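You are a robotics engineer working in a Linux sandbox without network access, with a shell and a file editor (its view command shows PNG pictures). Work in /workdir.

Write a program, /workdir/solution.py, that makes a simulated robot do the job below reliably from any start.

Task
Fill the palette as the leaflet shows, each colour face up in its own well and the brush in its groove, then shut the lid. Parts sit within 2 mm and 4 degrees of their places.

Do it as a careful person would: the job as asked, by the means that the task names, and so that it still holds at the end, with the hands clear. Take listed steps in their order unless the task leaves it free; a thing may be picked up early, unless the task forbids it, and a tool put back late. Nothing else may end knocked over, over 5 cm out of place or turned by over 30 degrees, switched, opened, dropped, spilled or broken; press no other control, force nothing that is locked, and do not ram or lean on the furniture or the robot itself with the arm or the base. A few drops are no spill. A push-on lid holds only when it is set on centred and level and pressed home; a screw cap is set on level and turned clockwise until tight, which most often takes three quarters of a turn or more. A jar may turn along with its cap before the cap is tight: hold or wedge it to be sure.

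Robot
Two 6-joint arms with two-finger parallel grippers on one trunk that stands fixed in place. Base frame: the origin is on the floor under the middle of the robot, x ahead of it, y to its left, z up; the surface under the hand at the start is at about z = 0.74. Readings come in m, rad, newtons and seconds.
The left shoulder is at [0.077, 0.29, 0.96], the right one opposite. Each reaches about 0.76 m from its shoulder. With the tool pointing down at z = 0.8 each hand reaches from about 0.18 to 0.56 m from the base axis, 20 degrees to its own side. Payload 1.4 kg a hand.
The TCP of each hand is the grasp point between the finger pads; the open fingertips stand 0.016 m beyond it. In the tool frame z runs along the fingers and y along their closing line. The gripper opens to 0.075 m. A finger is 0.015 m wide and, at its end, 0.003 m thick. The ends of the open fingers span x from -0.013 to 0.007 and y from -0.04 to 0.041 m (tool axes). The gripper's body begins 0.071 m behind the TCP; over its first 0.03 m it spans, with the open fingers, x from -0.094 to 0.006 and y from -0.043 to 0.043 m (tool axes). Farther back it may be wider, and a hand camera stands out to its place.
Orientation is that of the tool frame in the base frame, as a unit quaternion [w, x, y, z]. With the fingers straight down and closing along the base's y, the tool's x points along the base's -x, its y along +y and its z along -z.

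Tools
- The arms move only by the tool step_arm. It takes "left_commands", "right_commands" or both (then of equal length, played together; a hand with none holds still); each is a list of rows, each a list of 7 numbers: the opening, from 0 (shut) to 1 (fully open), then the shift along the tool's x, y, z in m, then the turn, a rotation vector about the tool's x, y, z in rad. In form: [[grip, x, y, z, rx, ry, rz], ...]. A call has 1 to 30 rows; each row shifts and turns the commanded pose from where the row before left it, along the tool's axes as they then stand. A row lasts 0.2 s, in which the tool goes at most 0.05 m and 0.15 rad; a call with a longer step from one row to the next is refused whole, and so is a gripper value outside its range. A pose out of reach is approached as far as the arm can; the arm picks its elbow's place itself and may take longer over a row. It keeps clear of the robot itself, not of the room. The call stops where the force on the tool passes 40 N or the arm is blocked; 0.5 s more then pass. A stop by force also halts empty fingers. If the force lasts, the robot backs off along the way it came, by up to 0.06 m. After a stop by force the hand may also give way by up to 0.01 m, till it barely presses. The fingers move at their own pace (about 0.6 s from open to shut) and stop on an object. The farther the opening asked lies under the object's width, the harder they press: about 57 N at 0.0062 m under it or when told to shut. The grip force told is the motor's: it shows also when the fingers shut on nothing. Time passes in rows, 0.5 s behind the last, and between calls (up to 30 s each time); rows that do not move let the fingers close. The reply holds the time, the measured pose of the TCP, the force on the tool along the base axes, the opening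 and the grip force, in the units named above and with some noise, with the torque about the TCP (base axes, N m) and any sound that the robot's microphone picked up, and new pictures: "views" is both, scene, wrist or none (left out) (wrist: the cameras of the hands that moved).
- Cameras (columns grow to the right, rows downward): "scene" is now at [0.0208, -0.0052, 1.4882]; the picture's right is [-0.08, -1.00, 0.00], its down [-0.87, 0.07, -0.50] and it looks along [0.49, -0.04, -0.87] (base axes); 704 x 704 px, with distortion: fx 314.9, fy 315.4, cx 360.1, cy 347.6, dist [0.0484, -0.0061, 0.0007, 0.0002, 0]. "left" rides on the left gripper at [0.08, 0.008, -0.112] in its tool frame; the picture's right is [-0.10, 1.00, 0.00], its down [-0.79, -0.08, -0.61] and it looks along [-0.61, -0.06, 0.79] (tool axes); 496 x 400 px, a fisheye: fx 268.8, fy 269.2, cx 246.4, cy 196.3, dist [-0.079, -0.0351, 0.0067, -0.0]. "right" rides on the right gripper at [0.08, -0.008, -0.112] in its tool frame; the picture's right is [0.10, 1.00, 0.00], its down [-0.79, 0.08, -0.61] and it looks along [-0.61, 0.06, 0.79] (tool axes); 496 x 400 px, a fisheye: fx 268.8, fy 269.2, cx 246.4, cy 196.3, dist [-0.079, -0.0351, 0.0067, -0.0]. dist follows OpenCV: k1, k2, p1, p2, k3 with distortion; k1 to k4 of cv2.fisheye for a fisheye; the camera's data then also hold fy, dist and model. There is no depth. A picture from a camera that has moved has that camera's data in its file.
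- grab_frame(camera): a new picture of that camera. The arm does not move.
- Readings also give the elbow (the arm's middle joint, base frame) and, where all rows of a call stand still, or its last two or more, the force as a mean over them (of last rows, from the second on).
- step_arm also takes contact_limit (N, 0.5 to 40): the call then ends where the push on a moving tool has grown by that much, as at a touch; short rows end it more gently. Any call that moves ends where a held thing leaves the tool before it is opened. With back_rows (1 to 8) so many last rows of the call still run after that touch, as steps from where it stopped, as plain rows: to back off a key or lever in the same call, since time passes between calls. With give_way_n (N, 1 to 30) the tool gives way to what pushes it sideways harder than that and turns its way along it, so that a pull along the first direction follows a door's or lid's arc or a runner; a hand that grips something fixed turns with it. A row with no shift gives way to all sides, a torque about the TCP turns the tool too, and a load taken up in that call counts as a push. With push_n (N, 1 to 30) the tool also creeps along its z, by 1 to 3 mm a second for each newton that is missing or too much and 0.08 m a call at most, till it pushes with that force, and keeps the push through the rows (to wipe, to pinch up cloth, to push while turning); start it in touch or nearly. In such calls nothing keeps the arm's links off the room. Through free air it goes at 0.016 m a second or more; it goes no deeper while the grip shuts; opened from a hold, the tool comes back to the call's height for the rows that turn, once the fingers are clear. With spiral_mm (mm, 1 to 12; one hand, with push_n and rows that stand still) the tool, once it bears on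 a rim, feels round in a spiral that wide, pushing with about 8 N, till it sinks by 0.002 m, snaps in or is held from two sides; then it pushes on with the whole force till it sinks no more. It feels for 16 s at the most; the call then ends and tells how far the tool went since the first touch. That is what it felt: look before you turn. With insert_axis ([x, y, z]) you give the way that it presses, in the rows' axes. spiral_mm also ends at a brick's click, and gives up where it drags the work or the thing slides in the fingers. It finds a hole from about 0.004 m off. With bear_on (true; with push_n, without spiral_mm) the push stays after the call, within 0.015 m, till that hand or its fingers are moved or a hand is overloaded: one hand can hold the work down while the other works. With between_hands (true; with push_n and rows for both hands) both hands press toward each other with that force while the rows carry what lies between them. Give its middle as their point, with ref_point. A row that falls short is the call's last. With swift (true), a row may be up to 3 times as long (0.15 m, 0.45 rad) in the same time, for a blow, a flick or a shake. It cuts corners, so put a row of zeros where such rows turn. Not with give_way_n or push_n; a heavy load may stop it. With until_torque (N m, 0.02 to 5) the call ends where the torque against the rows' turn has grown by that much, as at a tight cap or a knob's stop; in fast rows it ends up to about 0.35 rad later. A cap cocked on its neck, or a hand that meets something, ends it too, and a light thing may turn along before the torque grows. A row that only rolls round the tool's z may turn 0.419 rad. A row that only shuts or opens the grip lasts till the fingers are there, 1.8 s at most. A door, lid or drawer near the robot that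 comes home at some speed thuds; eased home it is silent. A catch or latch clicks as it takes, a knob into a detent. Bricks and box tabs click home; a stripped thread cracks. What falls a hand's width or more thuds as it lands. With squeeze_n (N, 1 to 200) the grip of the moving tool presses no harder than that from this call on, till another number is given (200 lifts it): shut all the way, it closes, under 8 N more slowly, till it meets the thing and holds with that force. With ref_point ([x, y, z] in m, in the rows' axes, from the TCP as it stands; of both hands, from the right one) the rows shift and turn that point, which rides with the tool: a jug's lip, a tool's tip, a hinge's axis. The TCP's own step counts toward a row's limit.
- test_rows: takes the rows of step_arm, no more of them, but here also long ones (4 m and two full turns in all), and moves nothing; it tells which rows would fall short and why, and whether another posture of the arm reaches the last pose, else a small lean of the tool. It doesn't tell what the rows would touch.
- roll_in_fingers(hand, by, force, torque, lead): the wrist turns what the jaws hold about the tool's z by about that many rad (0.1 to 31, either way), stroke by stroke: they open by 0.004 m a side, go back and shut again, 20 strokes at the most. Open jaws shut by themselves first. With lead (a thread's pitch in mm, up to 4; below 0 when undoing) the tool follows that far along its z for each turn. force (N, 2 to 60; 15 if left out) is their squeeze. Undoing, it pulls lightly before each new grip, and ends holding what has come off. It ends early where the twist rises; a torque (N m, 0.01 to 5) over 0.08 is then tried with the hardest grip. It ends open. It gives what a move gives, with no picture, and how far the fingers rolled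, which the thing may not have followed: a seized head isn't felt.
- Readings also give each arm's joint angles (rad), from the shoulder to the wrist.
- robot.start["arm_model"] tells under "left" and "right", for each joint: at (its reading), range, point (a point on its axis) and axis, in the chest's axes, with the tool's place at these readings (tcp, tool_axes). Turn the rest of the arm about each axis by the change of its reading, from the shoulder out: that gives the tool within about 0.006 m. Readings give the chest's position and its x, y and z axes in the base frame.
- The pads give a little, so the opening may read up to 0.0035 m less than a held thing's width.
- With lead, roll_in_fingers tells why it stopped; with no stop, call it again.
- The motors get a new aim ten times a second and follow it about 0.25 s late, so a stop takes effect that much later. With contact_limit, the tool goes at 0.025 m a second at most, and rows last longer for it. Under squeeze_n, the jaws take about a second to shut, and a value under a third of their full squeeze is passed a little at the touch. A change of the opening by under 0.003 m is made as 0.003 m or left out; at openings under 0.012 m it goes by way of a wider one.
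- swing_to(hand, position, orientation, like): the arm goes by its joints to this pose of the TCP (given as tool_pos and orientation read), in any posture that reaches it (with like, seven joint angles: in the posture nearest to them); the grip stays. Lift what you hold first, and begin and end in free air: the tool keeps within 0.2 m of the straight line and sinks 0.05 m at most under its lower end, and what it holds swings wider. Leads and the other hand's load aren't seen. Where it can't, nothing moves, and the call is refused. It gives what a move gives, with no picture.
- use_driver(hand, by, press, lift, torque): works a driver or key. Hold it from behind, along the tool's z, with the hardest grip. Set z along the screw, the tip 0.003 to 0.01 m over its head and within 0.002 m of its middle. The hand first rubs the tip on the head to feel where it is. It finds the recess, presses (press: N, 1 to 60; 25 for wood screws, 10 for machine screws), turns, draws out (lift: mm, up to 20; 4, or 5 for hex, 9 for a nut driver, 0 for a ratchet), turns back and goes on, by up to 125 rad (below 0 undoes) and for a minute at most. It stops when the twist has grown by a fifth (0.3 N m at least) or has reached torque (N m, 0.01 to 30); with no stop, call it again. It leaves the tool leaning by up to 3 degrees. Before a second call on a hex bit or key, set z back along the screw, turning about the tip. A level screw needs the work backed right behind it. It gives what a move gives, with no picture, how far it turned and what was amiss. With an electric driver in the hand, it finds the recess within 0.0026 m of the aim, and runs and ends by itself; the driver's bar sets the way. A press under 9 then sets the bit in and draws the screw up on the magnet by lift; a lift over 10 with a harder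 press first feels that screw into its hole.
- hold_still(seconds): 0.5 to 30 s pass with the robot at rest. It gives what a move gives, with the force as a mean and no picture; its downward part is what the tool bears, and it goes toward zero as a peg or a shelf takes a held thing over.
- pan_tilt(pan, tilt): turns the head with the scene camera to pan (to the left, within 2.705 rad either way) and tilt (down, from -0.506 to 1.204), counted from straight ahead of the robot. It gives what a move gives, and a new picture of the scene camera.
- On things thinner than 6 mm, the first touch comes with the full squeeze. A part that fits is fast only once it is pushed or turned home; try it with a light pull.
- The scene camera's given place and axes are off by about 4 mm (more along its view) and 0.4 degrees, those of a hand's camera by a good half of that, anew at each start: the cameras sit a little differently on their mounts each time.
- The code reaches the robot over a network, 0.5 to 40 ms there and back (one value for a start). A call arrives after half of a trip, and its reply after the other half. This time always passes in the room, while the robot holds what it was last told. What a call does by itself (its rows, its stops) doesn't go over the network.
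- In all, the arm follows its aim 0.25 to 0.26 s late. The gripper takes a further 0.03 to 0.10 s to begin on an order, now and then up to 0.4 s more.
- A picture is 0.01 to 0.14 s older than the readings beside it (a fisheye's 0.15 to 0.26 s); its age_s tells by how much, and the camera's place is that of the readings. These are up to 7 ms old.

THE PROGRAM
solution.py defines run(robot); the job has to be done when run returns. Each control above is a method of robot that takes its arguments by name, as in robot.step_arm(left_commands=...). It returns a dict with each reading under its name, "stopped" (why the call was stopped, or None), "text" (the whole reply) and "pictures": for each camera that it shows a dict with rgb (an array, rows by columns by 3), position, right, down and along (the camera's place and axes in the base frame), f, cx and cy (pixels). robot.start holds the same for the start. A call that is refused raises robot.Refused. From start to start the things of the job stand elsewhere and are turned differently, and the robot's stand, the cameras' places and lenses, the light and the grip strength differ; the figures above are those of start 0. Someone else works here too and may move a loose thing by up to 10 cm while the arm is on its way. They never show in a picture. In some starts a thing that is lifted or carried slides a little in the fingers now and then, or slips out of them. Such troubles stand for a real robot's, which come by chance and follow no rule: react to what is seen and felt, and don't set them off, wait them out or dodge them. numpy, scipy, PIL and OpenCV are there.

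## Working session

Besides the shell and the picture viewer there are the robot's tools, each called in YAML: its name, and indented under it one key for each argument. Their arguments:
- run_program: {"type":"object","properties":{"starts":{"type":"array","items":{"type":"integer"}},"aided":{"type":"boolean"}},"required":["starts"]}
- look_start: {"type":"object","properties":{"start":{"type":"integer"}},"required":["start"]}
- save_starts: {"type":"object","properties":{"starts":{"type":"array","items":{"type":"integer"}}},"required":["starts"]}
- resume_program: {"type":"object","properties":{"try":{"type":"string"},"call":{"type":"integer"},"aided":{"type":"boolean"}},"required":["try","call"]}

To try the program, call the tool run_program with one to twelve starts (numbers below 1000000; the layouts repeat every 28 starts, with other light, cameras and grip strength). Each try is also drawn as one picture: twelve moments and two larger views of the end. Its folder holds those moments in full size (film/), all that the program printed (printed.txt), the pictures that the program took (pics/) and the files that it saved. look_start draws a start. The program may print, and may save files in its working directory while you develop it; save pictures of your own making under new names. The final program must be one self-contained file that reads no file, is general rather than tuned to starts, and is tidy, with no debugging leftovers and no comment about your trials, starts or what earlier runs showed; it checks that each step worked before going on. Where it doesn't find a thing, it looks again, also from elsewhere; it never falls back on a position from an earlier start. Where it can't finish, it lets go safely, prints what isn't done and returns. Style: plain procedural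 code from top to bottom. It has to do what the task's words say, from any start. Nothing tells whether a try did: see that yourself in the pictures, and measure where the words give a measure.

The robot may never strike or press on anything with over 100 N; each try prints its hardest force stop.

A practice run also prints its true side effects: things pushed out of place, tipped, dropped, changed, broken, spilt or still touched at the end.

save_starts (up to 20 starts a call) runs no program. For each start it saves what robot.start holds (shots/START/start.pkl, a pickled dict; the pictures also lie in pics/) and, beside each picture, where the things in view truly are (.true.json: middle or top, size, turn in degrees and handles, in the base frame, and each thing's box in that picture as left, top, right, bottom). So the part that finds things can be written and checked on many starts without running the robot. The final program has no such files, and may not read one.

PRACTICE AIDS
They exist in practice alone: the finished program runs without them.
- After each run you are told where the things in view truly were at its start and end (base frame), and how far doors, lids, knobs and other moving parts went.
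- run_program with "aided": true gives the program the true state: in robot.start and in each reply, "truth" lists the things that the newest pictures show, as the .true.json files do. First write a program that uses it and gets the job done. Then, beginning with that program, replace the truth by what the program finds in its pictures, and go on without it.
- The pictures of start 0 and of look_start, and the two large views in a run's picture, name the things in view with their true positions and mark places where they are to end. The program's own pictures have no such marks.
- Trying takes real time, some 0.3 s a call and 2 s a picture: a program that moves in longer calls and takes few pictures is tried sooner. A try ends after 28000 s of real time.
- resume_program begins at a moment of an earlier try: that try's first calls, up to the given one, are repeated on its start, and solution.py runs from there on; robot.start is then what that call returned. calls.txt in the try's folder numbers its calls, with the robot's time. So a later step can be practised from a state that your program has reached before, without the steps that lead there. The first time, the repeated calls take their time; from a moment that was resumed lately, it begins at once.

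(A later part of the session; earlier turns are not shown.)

View /workdir/view/a.png

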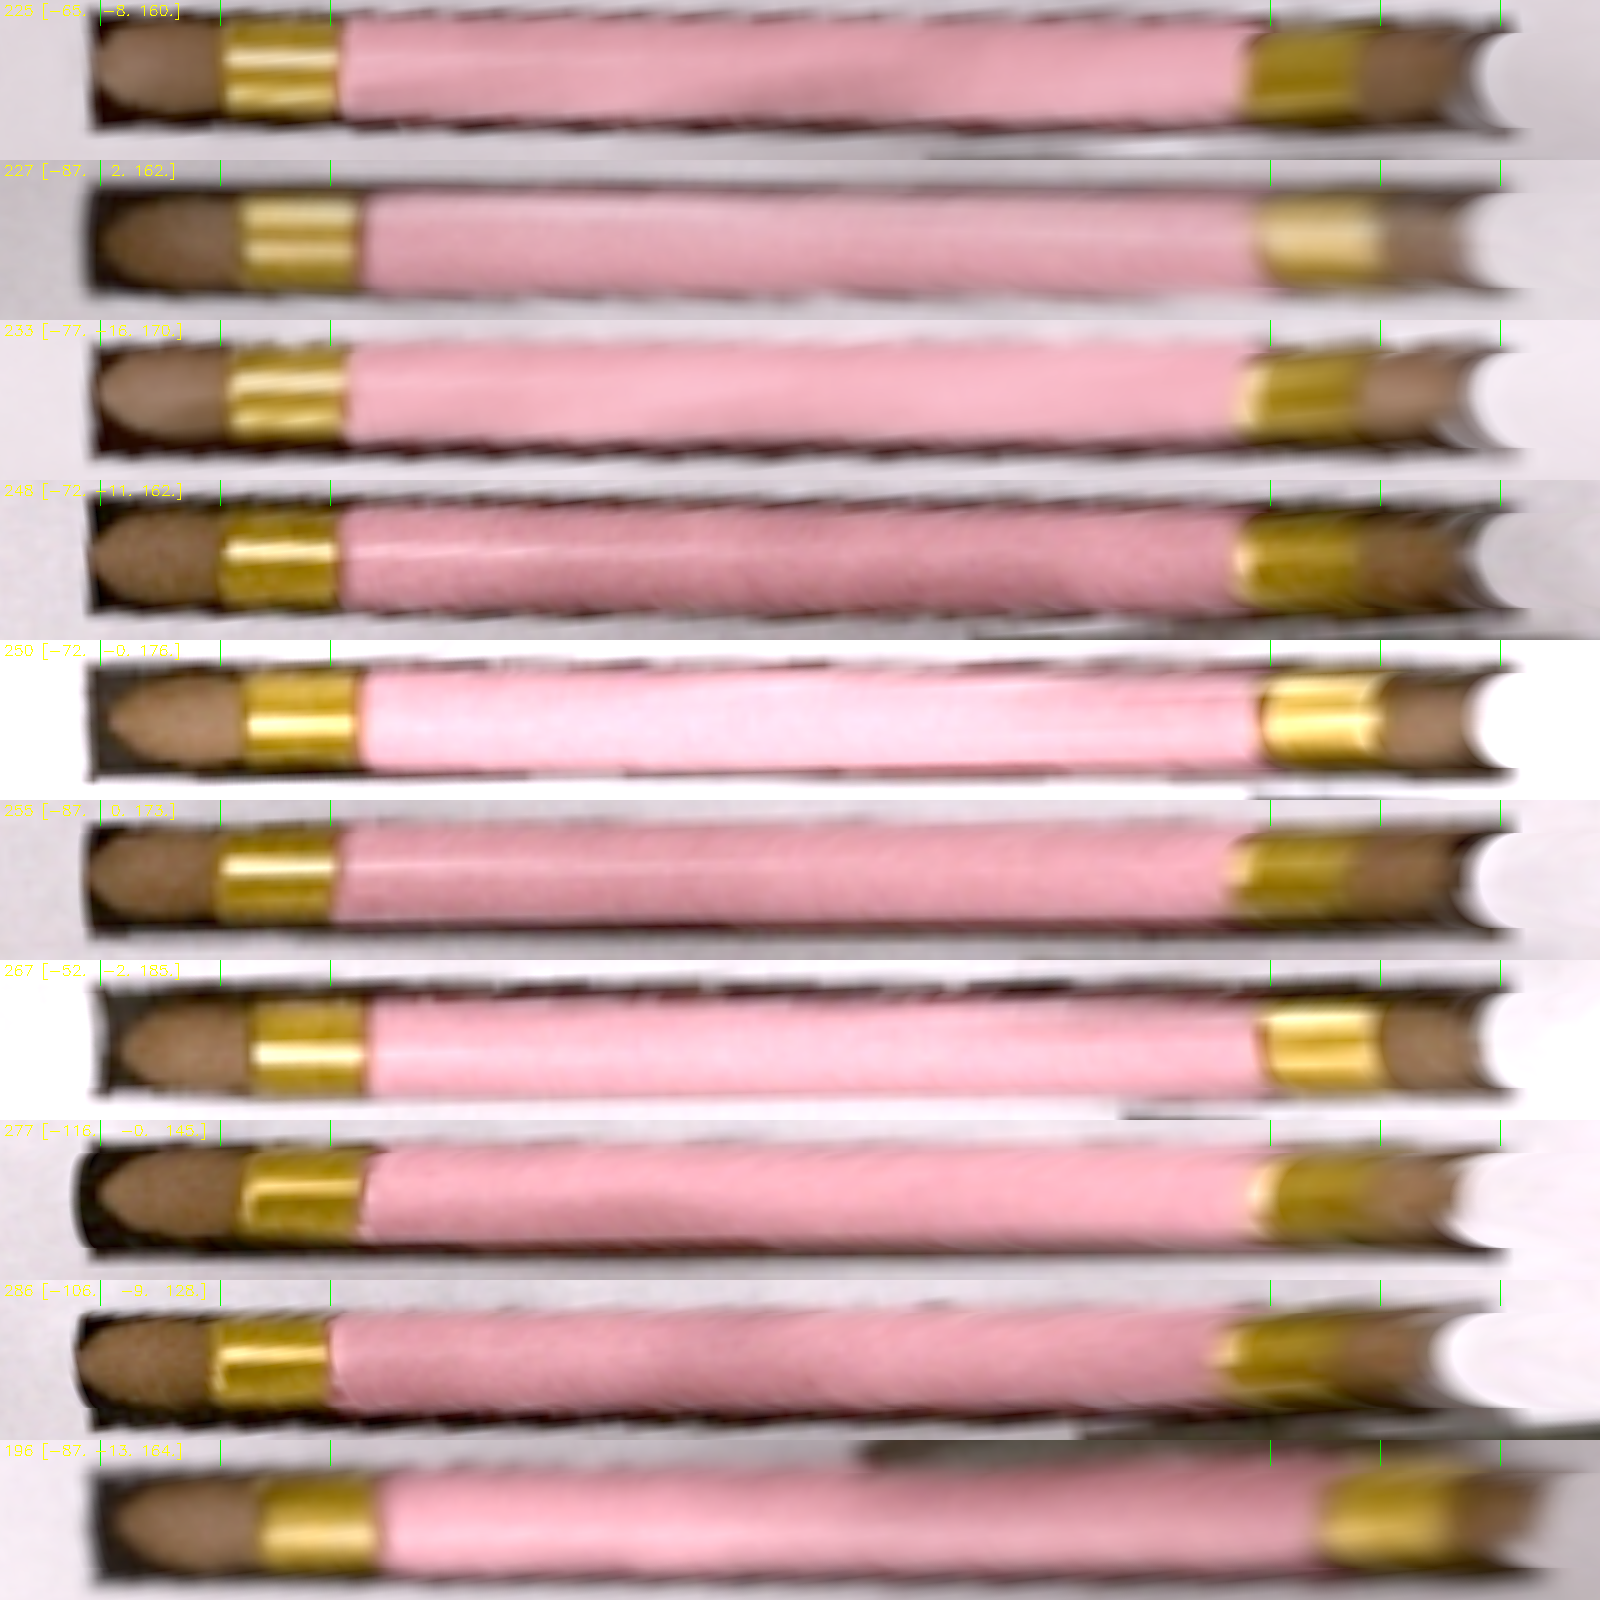

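```bash
cd /workdir && ls && wc -l src/*.py && cat src/a_head.py src/b_see.py
```

```text
build.py
dev
pics
runs
shots
solution.py
src
start0
view
  154 src/a_head.py
  373 src/b_see.py
  218 src/c_plan.py
  141 src/d_move.py
  186 src/e_look.py
  332 src/f_job.py
   37 src/z_dev.py
 1441 total
"""Fill the make-up palette as its leaflet shows, then shut the lid.

The head camera finds the things roughly. Each grasp and each insertion is then
steered by the hand's own camera, by fitting the known outlines of the parts and
of the wells to its picture, because the arm's readings are too far off for it.
"""
from types import SimpleNamespace

import cv2
import numpy as np
from scipy.sparse.csgraph import dijkstra
from scipy.spatial.transform import Rotation

# ---------------------------------------------------------------- the things

TABLE_Z = 0.74
CASE_HALF = np.array([0.116, 0.060])
CASE_HEIGHT = 0.011
WELL_DEPTH = 0.0055
HINGE_Y = 0.063
LID_LENGTH = 0.126
LID_THICKNESS = 0.008
LID_OPEN = np.radians(108)

# Half lengths of a part, of its coloured face and of its well. A part's frame lies in
# the middle of its face, that of the brush on its axis, so high over its underside.
# It looks the same at all its turns, and can be taken across at all its grip_turns.
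# A dip (forward, sideways) is the tilt with which it goes into its well.
ROUND = SimpleNamespace(half=(0.016, 0.016), face=(0.0153, 0.0153), well=(0.0164, 0.0164),
                        height=0.0075, seated=0.002, lying=0.0115, bite=0.003,
                        turns=np.radians(np.arange(0, 360, 10)), grip_turns=(0,),
                        dips=((0.19, 0), (0, 0.17), (0, -0.17), (-0.17, 0)))
OBLONG = SimpleNamespace(half=(0.024, 0.015), face=(0.0233, 0.0143), well=(0.0245, 0.0155),
                         height=0.0075, seated=0.002, lying=0.0115, bite=0.003,
                         turns=(0, np.pi), grip_turns=(0, np.pi / 2),
                         dips=((0.08, 0.11), (0.08, -0.11), (-0.08, 0.11), (-0.08, -0.11)))
BRUSH = SimpleNamespace(half=(0.070, 0.005), face=(0.047, 0.005), well=(0.0714, 0.006),
                        height=0.005, seated=0.0, lying=0.016, bite=0.003,
                        turns=(0, np.pi), grip_turns=(0,),
                        dips=((0.04, 0),))

# What the leaflet shows. Places are in the case's frame: on its top face, with x
# toward the oblong wells and y toward the hinge. Colours are relative to the table's.
LEAFLET = {
    "purple": (2, ROUND, (0.029, 0.036), (0.67, 0.38, 0.85)),
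    "red": (2, ROUND, (-0.011, 0.036), (1.01, 0.26, 0.31)),
    "orange": (2, ROUND, (-0.051, 0.036), (1.18, 0.76, 0.55)),
    "pink": (2, ROUND, (-0.091, 0.036), (1.19, 0.77, 0.89)),
    "brown": (3, ROUND, (0.029, -0.004), (0.64, 0.40, 0.26)),
    "blue": (3, ROUND, (-0.011, -0.004), (0.32, 0.46, 0.94)),
    "teal": (3, ROUND, (-0.051, -0.004), (0.24, 0.78, 0.84)),
    "green": (3, ROUND, (-0.091, -0.004), (0.68, 0.90, 0.53)),
    "yellow": (4, OBLONG, (0.083, -0.004), (1.25, 1.03, 0.53)),
    "cream": (4, OBLONG, (0.083, 0.036), (1.30, 1.22, 1.12)),
    "brush": (5, BRUSH, (0.0, -0.041), (1.19, 0.77, 0.89)),
}
CASE_COLOUR = (1.10, 1.02, 1.08)
WELL_COLOUR = (0.25, 0.24, 0.25)

# ---------------------------------------------------------------- the hand

FULL_OPENING = 0.075
TIP_FRONT, TIP_BACK, TIP_END = 0.007, -0.0036, 0.0142
TIP = np.array([0.005, 0.0, 0.0162])
WRIST = np.array([-0.0435, 0.0, -0.167])
SHOULDER_OFFSET, UPPER_ARM, FOREARM, WRIST_LINK = 0.02, 0.264, 0.2524, 0.0737
WRIST_BEND_LIMIT, WRIST_TURN_LIMIT = 1.775, 2.059
POINTING_DOWN = np.diag([-1.0, 1.0, -1.0])
UP = np.array([0.0, 0.0, 1.0])
MOST_LEAN = np.radians(47)
STOP_OVER_COST = 2.0
CARRY_HEIGHT = 0.036
OVER_THE_LID = 0.915
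SQUEEZE = 40
AIM_SCALE = np.array([1, 1, 1, 0.12, 0.15, 0.15])


# ---------------------------------------------------------------- geometry

def turn(vector):
    return cv2.Rodrigues(np.asarray(vector, float))[0]


def frame(position=(0, 0, 0), axes=None):
    pose = np.eye(4)
    pose[:3, 3] = position
    if axes is not None:
        pose[:3, :3] = axes
    return pose


def flat_frame(x, y, z, yaw=0.0):
    return frame((x, y, z), turn(UP * yaw))


def inverse(pose):
    return frame(-pose[:3, :3].T @ pose[:3, 3], pose[:3, :3].T)


def carry(pose, points):
    return np.asarray(points) @ pose[:3, :3].T + pose[:3, 3]


def shifted(pose, shift):
    return frame(shift) @ pose


def yaw_of(pose):
    return np.arctan2(pose[1, 0], pose[0, 0])


def tilt_of(pose):
    return np.arccos(np.clip(pose[2, 2], -1, 1))


def wrap(angle, period=2 * np.pi):
    return (angle + period / 2) % period - period / 2


def unit(vectors):
    return vectors / (np.linalg.norm(vectors, axis=-1, keepdims=True) + 1e-12)


def box_points(xs, ys, zs):
    return np.array(np.meshgrid(xs, ys, zs), float).reshape(3, -1).T


def outline(shape, half, spacing=0.003):
    """Points on a circle or rectangle round the origin, and their outward normals."""
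    if shape is ROUND:
        angles = np.linspace(0, 2 * np.pi, int(2 * np.pi * half[0] / spacing), endpoint=False)
        normals = np.c_[np.cos(angles), np.sin(angles), 0 * angles]
        return normals * half[0], normals
    points, normals = [], []
    for axis in (0, 1):
        reach = half[1 - axis] - 0.002
        for sign in (-1, 1):
            for along in np.linspace(-reach, reach, int(2 * reach / spacing) + 2):
                points.append(np.eye(3)[axis] * sign * half[axis] + np.eye(3)[1 - axis] * along)
                normals.append(np.eye(3)[axis] * sign)
    return np.array(points), np.array(normals)


def covers(shape, half, x, y):
    if shape is ROUND:
        return np.hypot(x, y) <= half[0]
    return (abs(x) <= half[0]) & (abs(y) <= half[1])


def seat_of(part):
    """Where the part belongs, in the case's frame."""
    return flat_frame(*part.well, part.shape.seated)


# ---------------------------------------------------------------- cameras

def given_camera(picture):
    axes = np.array([picture["right"], picture["down"], picture["along"]], float).T
    u, _, v = np.linalg.svd(axes)
    return frame(picture["position"], u @ v)


def project(view, points):
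    """The pixels at which the view shows these points of the base frame."""
    lens = view.picture
    k = lens["dist"]
    x, y, z = carry(inverse(view.camera), points).T
    if lens.get("model") == "fisheye":
        radius = np.hypot(x, y) + 1e-12
        angle = np.minimum(np.arctan2(radius, z), 1.3)
        scale = angle * np.polyval([k[3], k[2], k[1], k[0], 1], angle ** 2) / radius
        u, v = x * scale, y * scale
    else:
        x, y = x / np.maximum(z, 0.05), y / np.maximum(z, 0.05)
        r2 = np.minimum(x * x + y * y, 4.0)
        scale = np.polyval([k[4], k[1], k[0], 1], r2)
        u = x * scale + 2 * k[2] * x * y + k[3] * (r2 + 2 * x * x)
        v = y * scale + 2 * k[3] * x * y + k[2] * (r2 + 2 * y * y)
    return np.c_[lens["f"] * u + lens["cx"], lens.get("fy", lens["f"]) * v + lens["cy"]]


def sample(image, pixels):
    pixels = pixels.astype(np.float32)
    return cv2.remap(image, pixels[..., 0], pixels[..., 1], cv2.INTER_LINEAR)


def top_view(view, middle, half, pitch):
    """The picture laid onto the level plane through middle: columns along x, rows along y."""
    xs = middle[0] + np.arange(-half[0], half[0], pitch)
    ys = middle[1] + np.arange(-half[1], half[1], pitch)
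    pixels = project(view, box_points(xs, ys, [middle[2]])).reshape(len(ys), len(xs), 2)
    return sample(view.rgb, pixels), (sample(view.free, pixels) > 0.99).astype(np.float32), xs, ys


def table_white(view):
    """The table's colour in this view, taken as the middling hue of its bright part."""
    top, seen, _, _ = top_view(view, (0.42, 0.0, TABLE_Z), (0.24, 0.5), 0.005)
    colours = top[seen > 0]
    level = colours.mean(1)
    plain = np.ptp(colours, axis=1) < 0.35 * level
    bright = plain & (level >= np.percentile(level[plain], 45))
    unclipped = bright & (colours.max(1) < 250)
    use = unclipped if unclipped.sum() > 0.1 * bright.sum() else bright
    return np.median(colours[use] / level[use, None], 0) * np.median(level[bright])


def head_view(picture):
    rgb = picture["rgb"].astype(np.float32)
    view = SimpleNamespace(picture=picture, camera=given_camera(picture), rgb=rgb,
                           free=np.ones(rgb.shape[:2], np.float32), near=False)
    view.rgb = rgb / table_white(view).astype(np.float32)
    return view


def blank_out(free, view, points, margin):
    """Mark what a convex body with these corners hides."""
    hull = cv2.convexHull(np.round(project(view, points) * 8).astype(np.int32))
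    cv2.fillConvexPoly(free, hull, 0, shift=3)
    cv2.polylines(free, [hull], True, 0, 2 * margin, shift=3)


def finger_thickness(back):
    return np.interp(back, [0, 0.02, 0.034, 0.08], [0.0022, 0.006, 0.0105, 0.028])


def finger_rear(back):
    return np.interp(back, [0, 0.02, 0.07, 0.08], [TIP_BACK, -0.0205, -0.075, -0.075])


def finger_points(opening, side, backs):
    """Corners of a finger's sections, so far back from its end, in the tool frame."""
    return np.vstack([box_points([TIP_FRONT, finger_rear(back)],
                                 side * (opening / 2 + np.array([0, finger_thickness(back)])),
                                 [TIP_END - back]) for back in backs])


def hand_view(hand, picture):
    """A hand camera's picture, placed by its calibrated mount, with the gripper masked."""
    tool, opening = hand.reading, hand.opening
    rgb = picture["rgb"].astype(np.float32) / hand.white
    view = SimpleNamespace(picture=picture, camera=tool @ hand.mount, tool=tool, rgb=rgb,
                           opening=opening, near=True)
    rows, columns = np.indices(rgb.shape[:2])
    in_lens = np.hypot(columns - picture["cx"], rows - picture["cy"]) < 0.86 * picture["f"]
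    view.free = in_lens.astype(np.float32)
    for side in (-1, 1):
        for backs in ((0, 0.02), (0.02, 0.034), (0.034, 0.055, 0.08)):
            blank_out(view.free, view, carry(tool, finger_points(opening, side, backs)), 1)
    body = box_points([-0.094, 0.008], np.linspace(-0.07, 0.07, 5), [-0.064, -0.13])
    blank_out(view.free, view, carry(tool, body), 2)
    return view


def body_points(shape):
    rim = outline(shape, shape.half)[0] if shape is ROUND else box_points(
        [-shape.half[0], shape.half[0]], [-shape.half[1], shape.half[1]], [0])
    top = shape.height if shape is BRUSH else 0.0
    return np.vstack([rim + UP * top, rim - UP * shape.height])


# ---------------------------------------------------------------- finding things roughly

def hue_and_saturation(rgb):
    rgb = np.asarray(rgb, np.float32)
    a = rgb[..., 0] - (rgb[..., 1] + rgb[..., 2]) / 2
    b = 0.866 * (rgb[..., 1] - rgb[..., 2])
    return np.degrees(np.arctan2(b, a)), np.hypot(a, b) / (rgb.mean(-1) + 0.02)


def likeness(view, rgb, part):
    """From 0 to 1, how much each pixel looks like the part's colour."""
    hue, saturation = hue_and_saturation(rgb)
    own_hue, own_saturation = hue_and_saturation(part.colour)
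    level = rgb.mean(-1) / np.mean(part.colour)
    if part.name == "cream":
        warm = (rgb[..., 0] - rgb[..., 2]) / (rgb.mean(-1) + 0.02)
        return (np.interp(level, [0.55, 0.9], [0, 1]) * np.interp(saturation, [0.3, 0.4], [1, 0])
                * np.interp(warm, [-0.03, 0.08], [0.6, 1]))
    fits = np.interp(abs(wrap(hue - own_hue, 360)), [10, 19], [1, 0])
    fits *= np.interp(saturation / own_saturation, [0.35, 0.6, 1.9, 2.5], [0, 1, 1, 0])
    if view.near:
        return fits * np.interp(level, [0.12, 0.25], [0, 1])
    return fits * np.interp(level, [0.5, 0.7, 1.35, 1.7], [0.15, 1, 1, 0])


def stencil_grid(radius, pitch, yaw):
    steps = np.arange(-int(radius / pitch) - 1, int(radius / pitch) + 2) * pitch
    x, y = np.meshgrid(steps, steps)
    return x * np.cos(yaw) + y * np.sin(yaw), y * np.cos(yaw) - x * np.sin(yaw)


def slide(image, stencil):
    return cv2.filter2D(image.astype(np.float32), -1, stencil.astype(np.float32),
                        borderType=cv2.BORDER_CONSTANT)


def spot_part(view, part, middle, half, yaws, skip=None):
    """Best match of the part's shape and colour near middle, as (score, pose)."""
    shape = part.shape
    pitch = 0.0015 if view.near else 0.002
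    border = shape.half[0] + 0.01
    top, seen, xs, ys = top_view(view, middle, np.add(half, border), pitch)
    like = likeness(view, top, part) * seen
    allowed = (abs(xs - middle[0]) <= half[0]) & (abs(ys - middle[1]) <= half[1])[:, None]
    if skip is not None:
        allowed &= ~skip(*np.meshgrid(xs, ys))
    best = (0.0, None)
    for yaw in ([0.0] if shape is ROUND else yaws):
        x, y = stencil_grid(np.hypot(*shape.face) + 0.012, pitch, yaw)
        inside = covers(shape, np.subtract(shape.face, 0.001), x, y)
        around = covers(shape, np.add(shape.face, 0.008), x, y)
        around &= ~covers(shape, np.add(shape.face, 0.002), x, y)
        score = slide(like, inside) / np.maximum(slide(seen, inside), 0.6 * inside.sum())
        score -= slide(like, around) / np.maximum(slide(seen, around), 0.3 * around.sum())
        score = cv2.GaussianBlur(score, (0, 0), 0.7) * allowed
        row, column = np.unravel_index(score.argmax(), score.shape)
        if score[row, column] > best[0]:
            best = (score[row, column], flat_frame(xs[column], ys[row], middle[2], yaw))
    return best


def spot_case(view, parts, middle, half, yaws, free=None):
    """Best correlation with a drawing of the case as it should be now, as (score, pose)."""
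    pitch = 0.003
    masked = SimpleNamespace(**{**vars(view), "free": view.free if free is None else free})
    top, seen, xs, ys = top_view(masked, middle, np.add(half, 0.13), pitch)
    top = cv2.split(top * seen[..., None])
    squares = sum(channel ** 2 for channel in top)
    allowed = (abs(xs - middle[0]) <= half[0]) & (abs(ys - middle[1]) <= half[1])[:, None]
    best = (0.0, None)
    for yaw in yaws:
        x, y = stencil_grid(np.hypot(*CASE_HALF), pitch, yaw)
        area = covers(OBLONG, CASE_HALF, x, y)
        drawing = np.ones(x.shape + (3,)) * CASE_COLOUR
        for part in parts:
            dx, dy = x - part.well[0], y - part.well[1]
            drawing[covers(part.shape, part.shape.well, dx, dy)] = WELL_COLOUR
            if part.placed:
                drawing[covers(part.shape, part.shape.face, dx, dy)] = part.colour
        drawing = cv2.split(cv2.GaussianBlur(drawing, (0, 0), 0.7) * area[..., None])
        count = np.maximum(slide(seen, area), 1)
        shared = 0
        spread_top = slide(squares, area)
        spread_drawing = slide(seen, sum(channel ** 2 for channel in drawing))
        for real, drawn in zip(top, drawing):
            sum_real, sum_drawn = slide(real, area), slide(seen, drawn)
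            shared = shared + slide(real, drawn) - sum_real * sum_drawn / count
            spread_top -= sum_real ** 2 / count
            spread_drawing -= sum_drawn ** 2 / count
        score = shared / np.sqrt(np.maximum(spread_top, 1) * np.maximum(spread_drawing, 1))
        score *= allowed * np.minimum(count / (0.45 * area.sum()), 1)
        row, column = np.unravel_index(score.argmax(), score.shape)
        if score[row, column] > best[0]:
            best = (score[row, column], flat_frame(xs[column], ys[row], middle[2], yaw))
    return best


def clutter(view, part, tools, width):
    """For each pose of the tool, how much the ground under its open fingers differs from the rest."""
    def colours(points):
        return sample(view.rgb, project(view, points)[None])[0]

    ring = outline(part.shape, np.add(part.shape.half, 0.01))[0]
    ground = np.median(colours(carry(part.pose, ring)), 0)
    outward = width / 2 + np.array([0.006, 0.008, 0.010, 0.012])
    feet = box_points([-0.005, 0.002, 0.009], np.r_[-outward, outward], [TIP[2]])
    under = colours(np.vstack([carry(tool, feet) for tool in tools])).reshape(len(tools), -1, 3)
    return np.clip(abs(under - ground).max(-1) / ground.mean() - 0.08, 0, 0.25).mean(1)


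# ---------------------------------------------------------------- fitting outlines

def edge_set(points, normals, signal, free, weight=1.0):
    """Outline points at which the colour, weighed by signal, falls along the normals.

    Without a signal, any change of colour counts.
    """
    return SimpleNamespace(points=points, normals=normals, signal=signal, free=free, weight=weight)


def find_edges(view, pose, edges, reach):
    """Look across each outline point for the steepest step.

    Gives the points that the view shows, with the step's pixel, direction and weight.
    """
    points = carry(pose, edges.points)
    normals = edges.normals @ pose[:3, :3].T
    at = project(view, points)
    facing = np.where(abs(edges.normals[:, 2:]) < 1e-6, pose[:3, 2], points - view.camera[:3, 3])
    tangent = unit(project(view, points + 1e-4 * unit(np.cross(facing, normals))) - at)
    across = np.c_[tangent[:, 1], -tangent[:, 0]]
    across *= np.sign(((project(view, points + 1e-4 * normals) - at) * across).sum(1))[:, None]
    steps = np.arange(-reach - 1, reach + 1.01, 0.25)
    line = at[:, None] + steps[:, None] * across[:, None]
    profile = sum(sample(view.rgb, line + side * tangent[:, None]) for side in (-0.7, 0, 0.7)) / 3
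    if edges.signal is None:
        fall = np.linalg.norm(np.sqrt(profile[:, :-6]) - np.sqrt(profile[:, 6:]), axis=2)
    else:
        fall = (profile[:, :-6] - profile[:, 6:]) @ edges.signal
    open_line = sample(edges.free, line)[:, 3:-3] > 0.5
    fall = fall * open_line
    steps = steps[3:-3]
    index = np.arange(len(at))
    peak = np.clip(fall.argmax(1), 1, len(steps) - 2)
    before, top, after = (fall[index, peak + shift] for shift in (-1, 0, 1))
    fine = np.clip(0.5 * (before - after) / np.minimum(before - 2 * top + after, -1e-9), -1, 1)
    found = at + (steps[peak] + 0.25 * fine)[:, None] * across
    shown = open_line[:, abs(steps) <= 1].all(1)
    if not shown.any():
        return edges.points[shown], found[shown], across[shown], top[shown]
    strong = np.clip(top / max(np.percentile(top[shown], 75), 0.03) * 2 - 0.4, 0, 1)
    strong *= (top >= before) & (top >= after)
    return edges.points[shown], found[shown], across[shown], (strong * edges.weight)[shown]


def fit_pose(view, pose, edge_sets, reaches, slack, near=0.8):
    """Move pose until its outlines lie on the picture's edges, as (pose, share that are near).

    edge_sets(pose) lists the outlines. slack is the doubt of the first pose: shifts
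    along and turns about its own axes.
    """
    first, stiffness, share = pose, 1 / np.square(slack), 0.0
    for reach in reaches:
        found = [find_edges(view, pose, edges, reach) for edges in edge_sets(pose)]
        points, pixels, across, strength = (np.concatenate(column) for column in zip(*found))
        if np.count_nonzero(strength) < 8:
            return pose, 0.0
        for scale in np.array([0.5, 0.3, 0.2, 0.2]) * reach:
            at = project(view, carry(pose, points))
            miss = ((pixels - at) * across).sum(1)
            slope = np.array([((project(view, carry(pose, points + 1e-5 * axis)) - at) * across).sum(1)
                              for axis in np.eye(3)]).T / 1e-5
            slope = np.c_[slope, np.cross(points, slope)]
            weight = strength / (1 + (miss / scale) ** 2) ** 2 / (0.5 * reach) ** 2 / 0.3
            moved = inverse(first) @ pose
            moved = np.r_[moved[:3, 3], Rotation.from_matrix(moved[:3, :3]).as_rotvec()]
            step = np.linalg.solve(slope.T @ (slope * weight[:, None]) + np.diag(stiffness),
                                   slope.T @ (miss * weight) - stiffness * moved)
            pose = pose @ frame(step[:3], turn(step[3:]))
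        share = np.mean((abs(miss) < near) & (strength > 0))
    return pose, share


def colour_signal(part):
    """Weights of red, green and blue that tell the part's face from all greys."""
    if part.name == "cream":
        return np.array([0.8, 0.3, -0.7])
    return unit(np.array(part.colour) - np.mean(part.colour))


def part_edges(view, part, pose, free, weight=1.0):
    """The part's outlines in its own frame."""
    shape = part.shape
    if shape is not BRUSH:
        return [edge_set(*outline(shape, shape.face, 0.0015), colour_signal(part), free, weight)]
    eye = carry(inverse(pose), view.camera[:3, 3])
    toward = unit(eye * [0, 1, 1])
    beside = np.cross([1, 0, 0], toward)
    radius, reach = shape.face[1], shape.face[0]
    along = np.outer(np.arange(-reach + 0.004, reach - 0.003, 0.002), [1, 0, 0])
    sets = [edge_set(along + side * radius * beside, np.tile(side * beside, (len(along), 1)),
                     colour_signal(part), free, weight) for side in (-1, 1)]
    arc = radius * np.array([np.cos(a) * toward + np.sin(a) * beside for a in np.linspace(-0.5, 0.5, 5)])
    for end in (-1, 1):
        sets.append(edge_set(arc + [end * reach, 0, 0], np.tile([end, 0.0, 0.0], (len(arc), 1)),
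                             (0.1, -0.7, 0.9), free, weight))
    return sets


def fit_part(view, part, pose, reaches, slack=(0.02, 0.02, 0.02, 0.05, 0.05, 0.3)):
    slack = np.array(slack)
    if part.shape is ROUND:
        slack[5] = 1e-4
    if part.shape is BRUSH:
        slack[3] = 1e-4
    return fit_pose(view, pose, lambda now: part_edges(view, part, now, view.free), reaches, slack)


def fit_case(view, parts, pose, reaches, free=None):
    """Fit the empty wells, the case's rim and, less trusted, the parts that are in."""
    free = view.free if free is None else free

    def edge_sets(now):
        beside_parts, sets = free.copy(), []
        for part in parts:
            if part.placed:
                seat = seat_of(part)
                blank_out(beside_parts, view, carry(now @ seat, body_points(part.shape)), 1)
                for edges in part_edges(view, part, now @ seat, free, 0.1):
                    edges.points = carry(seat, edges.points)
                    sets.append(edges)
        for part in parts:
            if not part.placed:
                points, normals = outline(part.shape, part.shape.well)
                sets.append(edge_set(points + [*part.well, 0], normals, (-0.4, -0.3, -0.3), beside_parts))
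        rim = outline(OBLONG, CASE_HALF, 0.005)
        return sets + [edge_set(*rim, (0.7, -0.1, 0.2), beside_parts, 0.4)]

    return fit_pose(view, pose, edge_sets, reaches, (0.02, 0.02, 0.02, 0.1, 0.1, 0.3), near=1.5)


def finger_edges(opening, free):
    """The outlines of the fingers' ends as their camera sees them, in the tool frame."""
    points, normals = [], []
    for side in (-1, 1):
        for back in np.arange(0.002, 0.034, 0.001):
            outer = np.polyval([253.6, -10.04, 0.288, 0.0022], back)
            points.append([TIP_FRONT, side * (opening / 2 + outer), TIP_END - back])
            normals.append([0, side, 0.2])
            if back < 0.02:
                points.append([np.polyval([8.9, -1, TIP_BACK], back), side * opening / 2, TIP_END - back])
                normals.append([0, -side, 0.01])
        for outer in (0.0008, 0.0011, 0.0014):
            points.append([TIP_FRONT, side * (opening / 2 + outer), TIP_END])
            normals.append([0, 0, 1])
    return [edge_set(np.array(points), np.array(normals), (-0.4, -0.3, -0.3), free)]


def fit_mount(hand, view):
    """Where the camera truly sits on the gripper, as (mount, share of the outline that fits)."""
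    dark = SimpleNamespace(**{**vars(view), "rgb": np.log(view.rgb + 0.25)})
    edges = finger_edges(view.opening, np.ones_like(view.free))
    tool, share = fit_pose(dark, view.tool, lambda now: edges, (9, 7, 5, 3, 2, 1.5, 1.5),
                           (0.01, 0.01, 0.01, 0.001, 0.001, 0.001))
    return inverse(tool) @ view.camera, share
```

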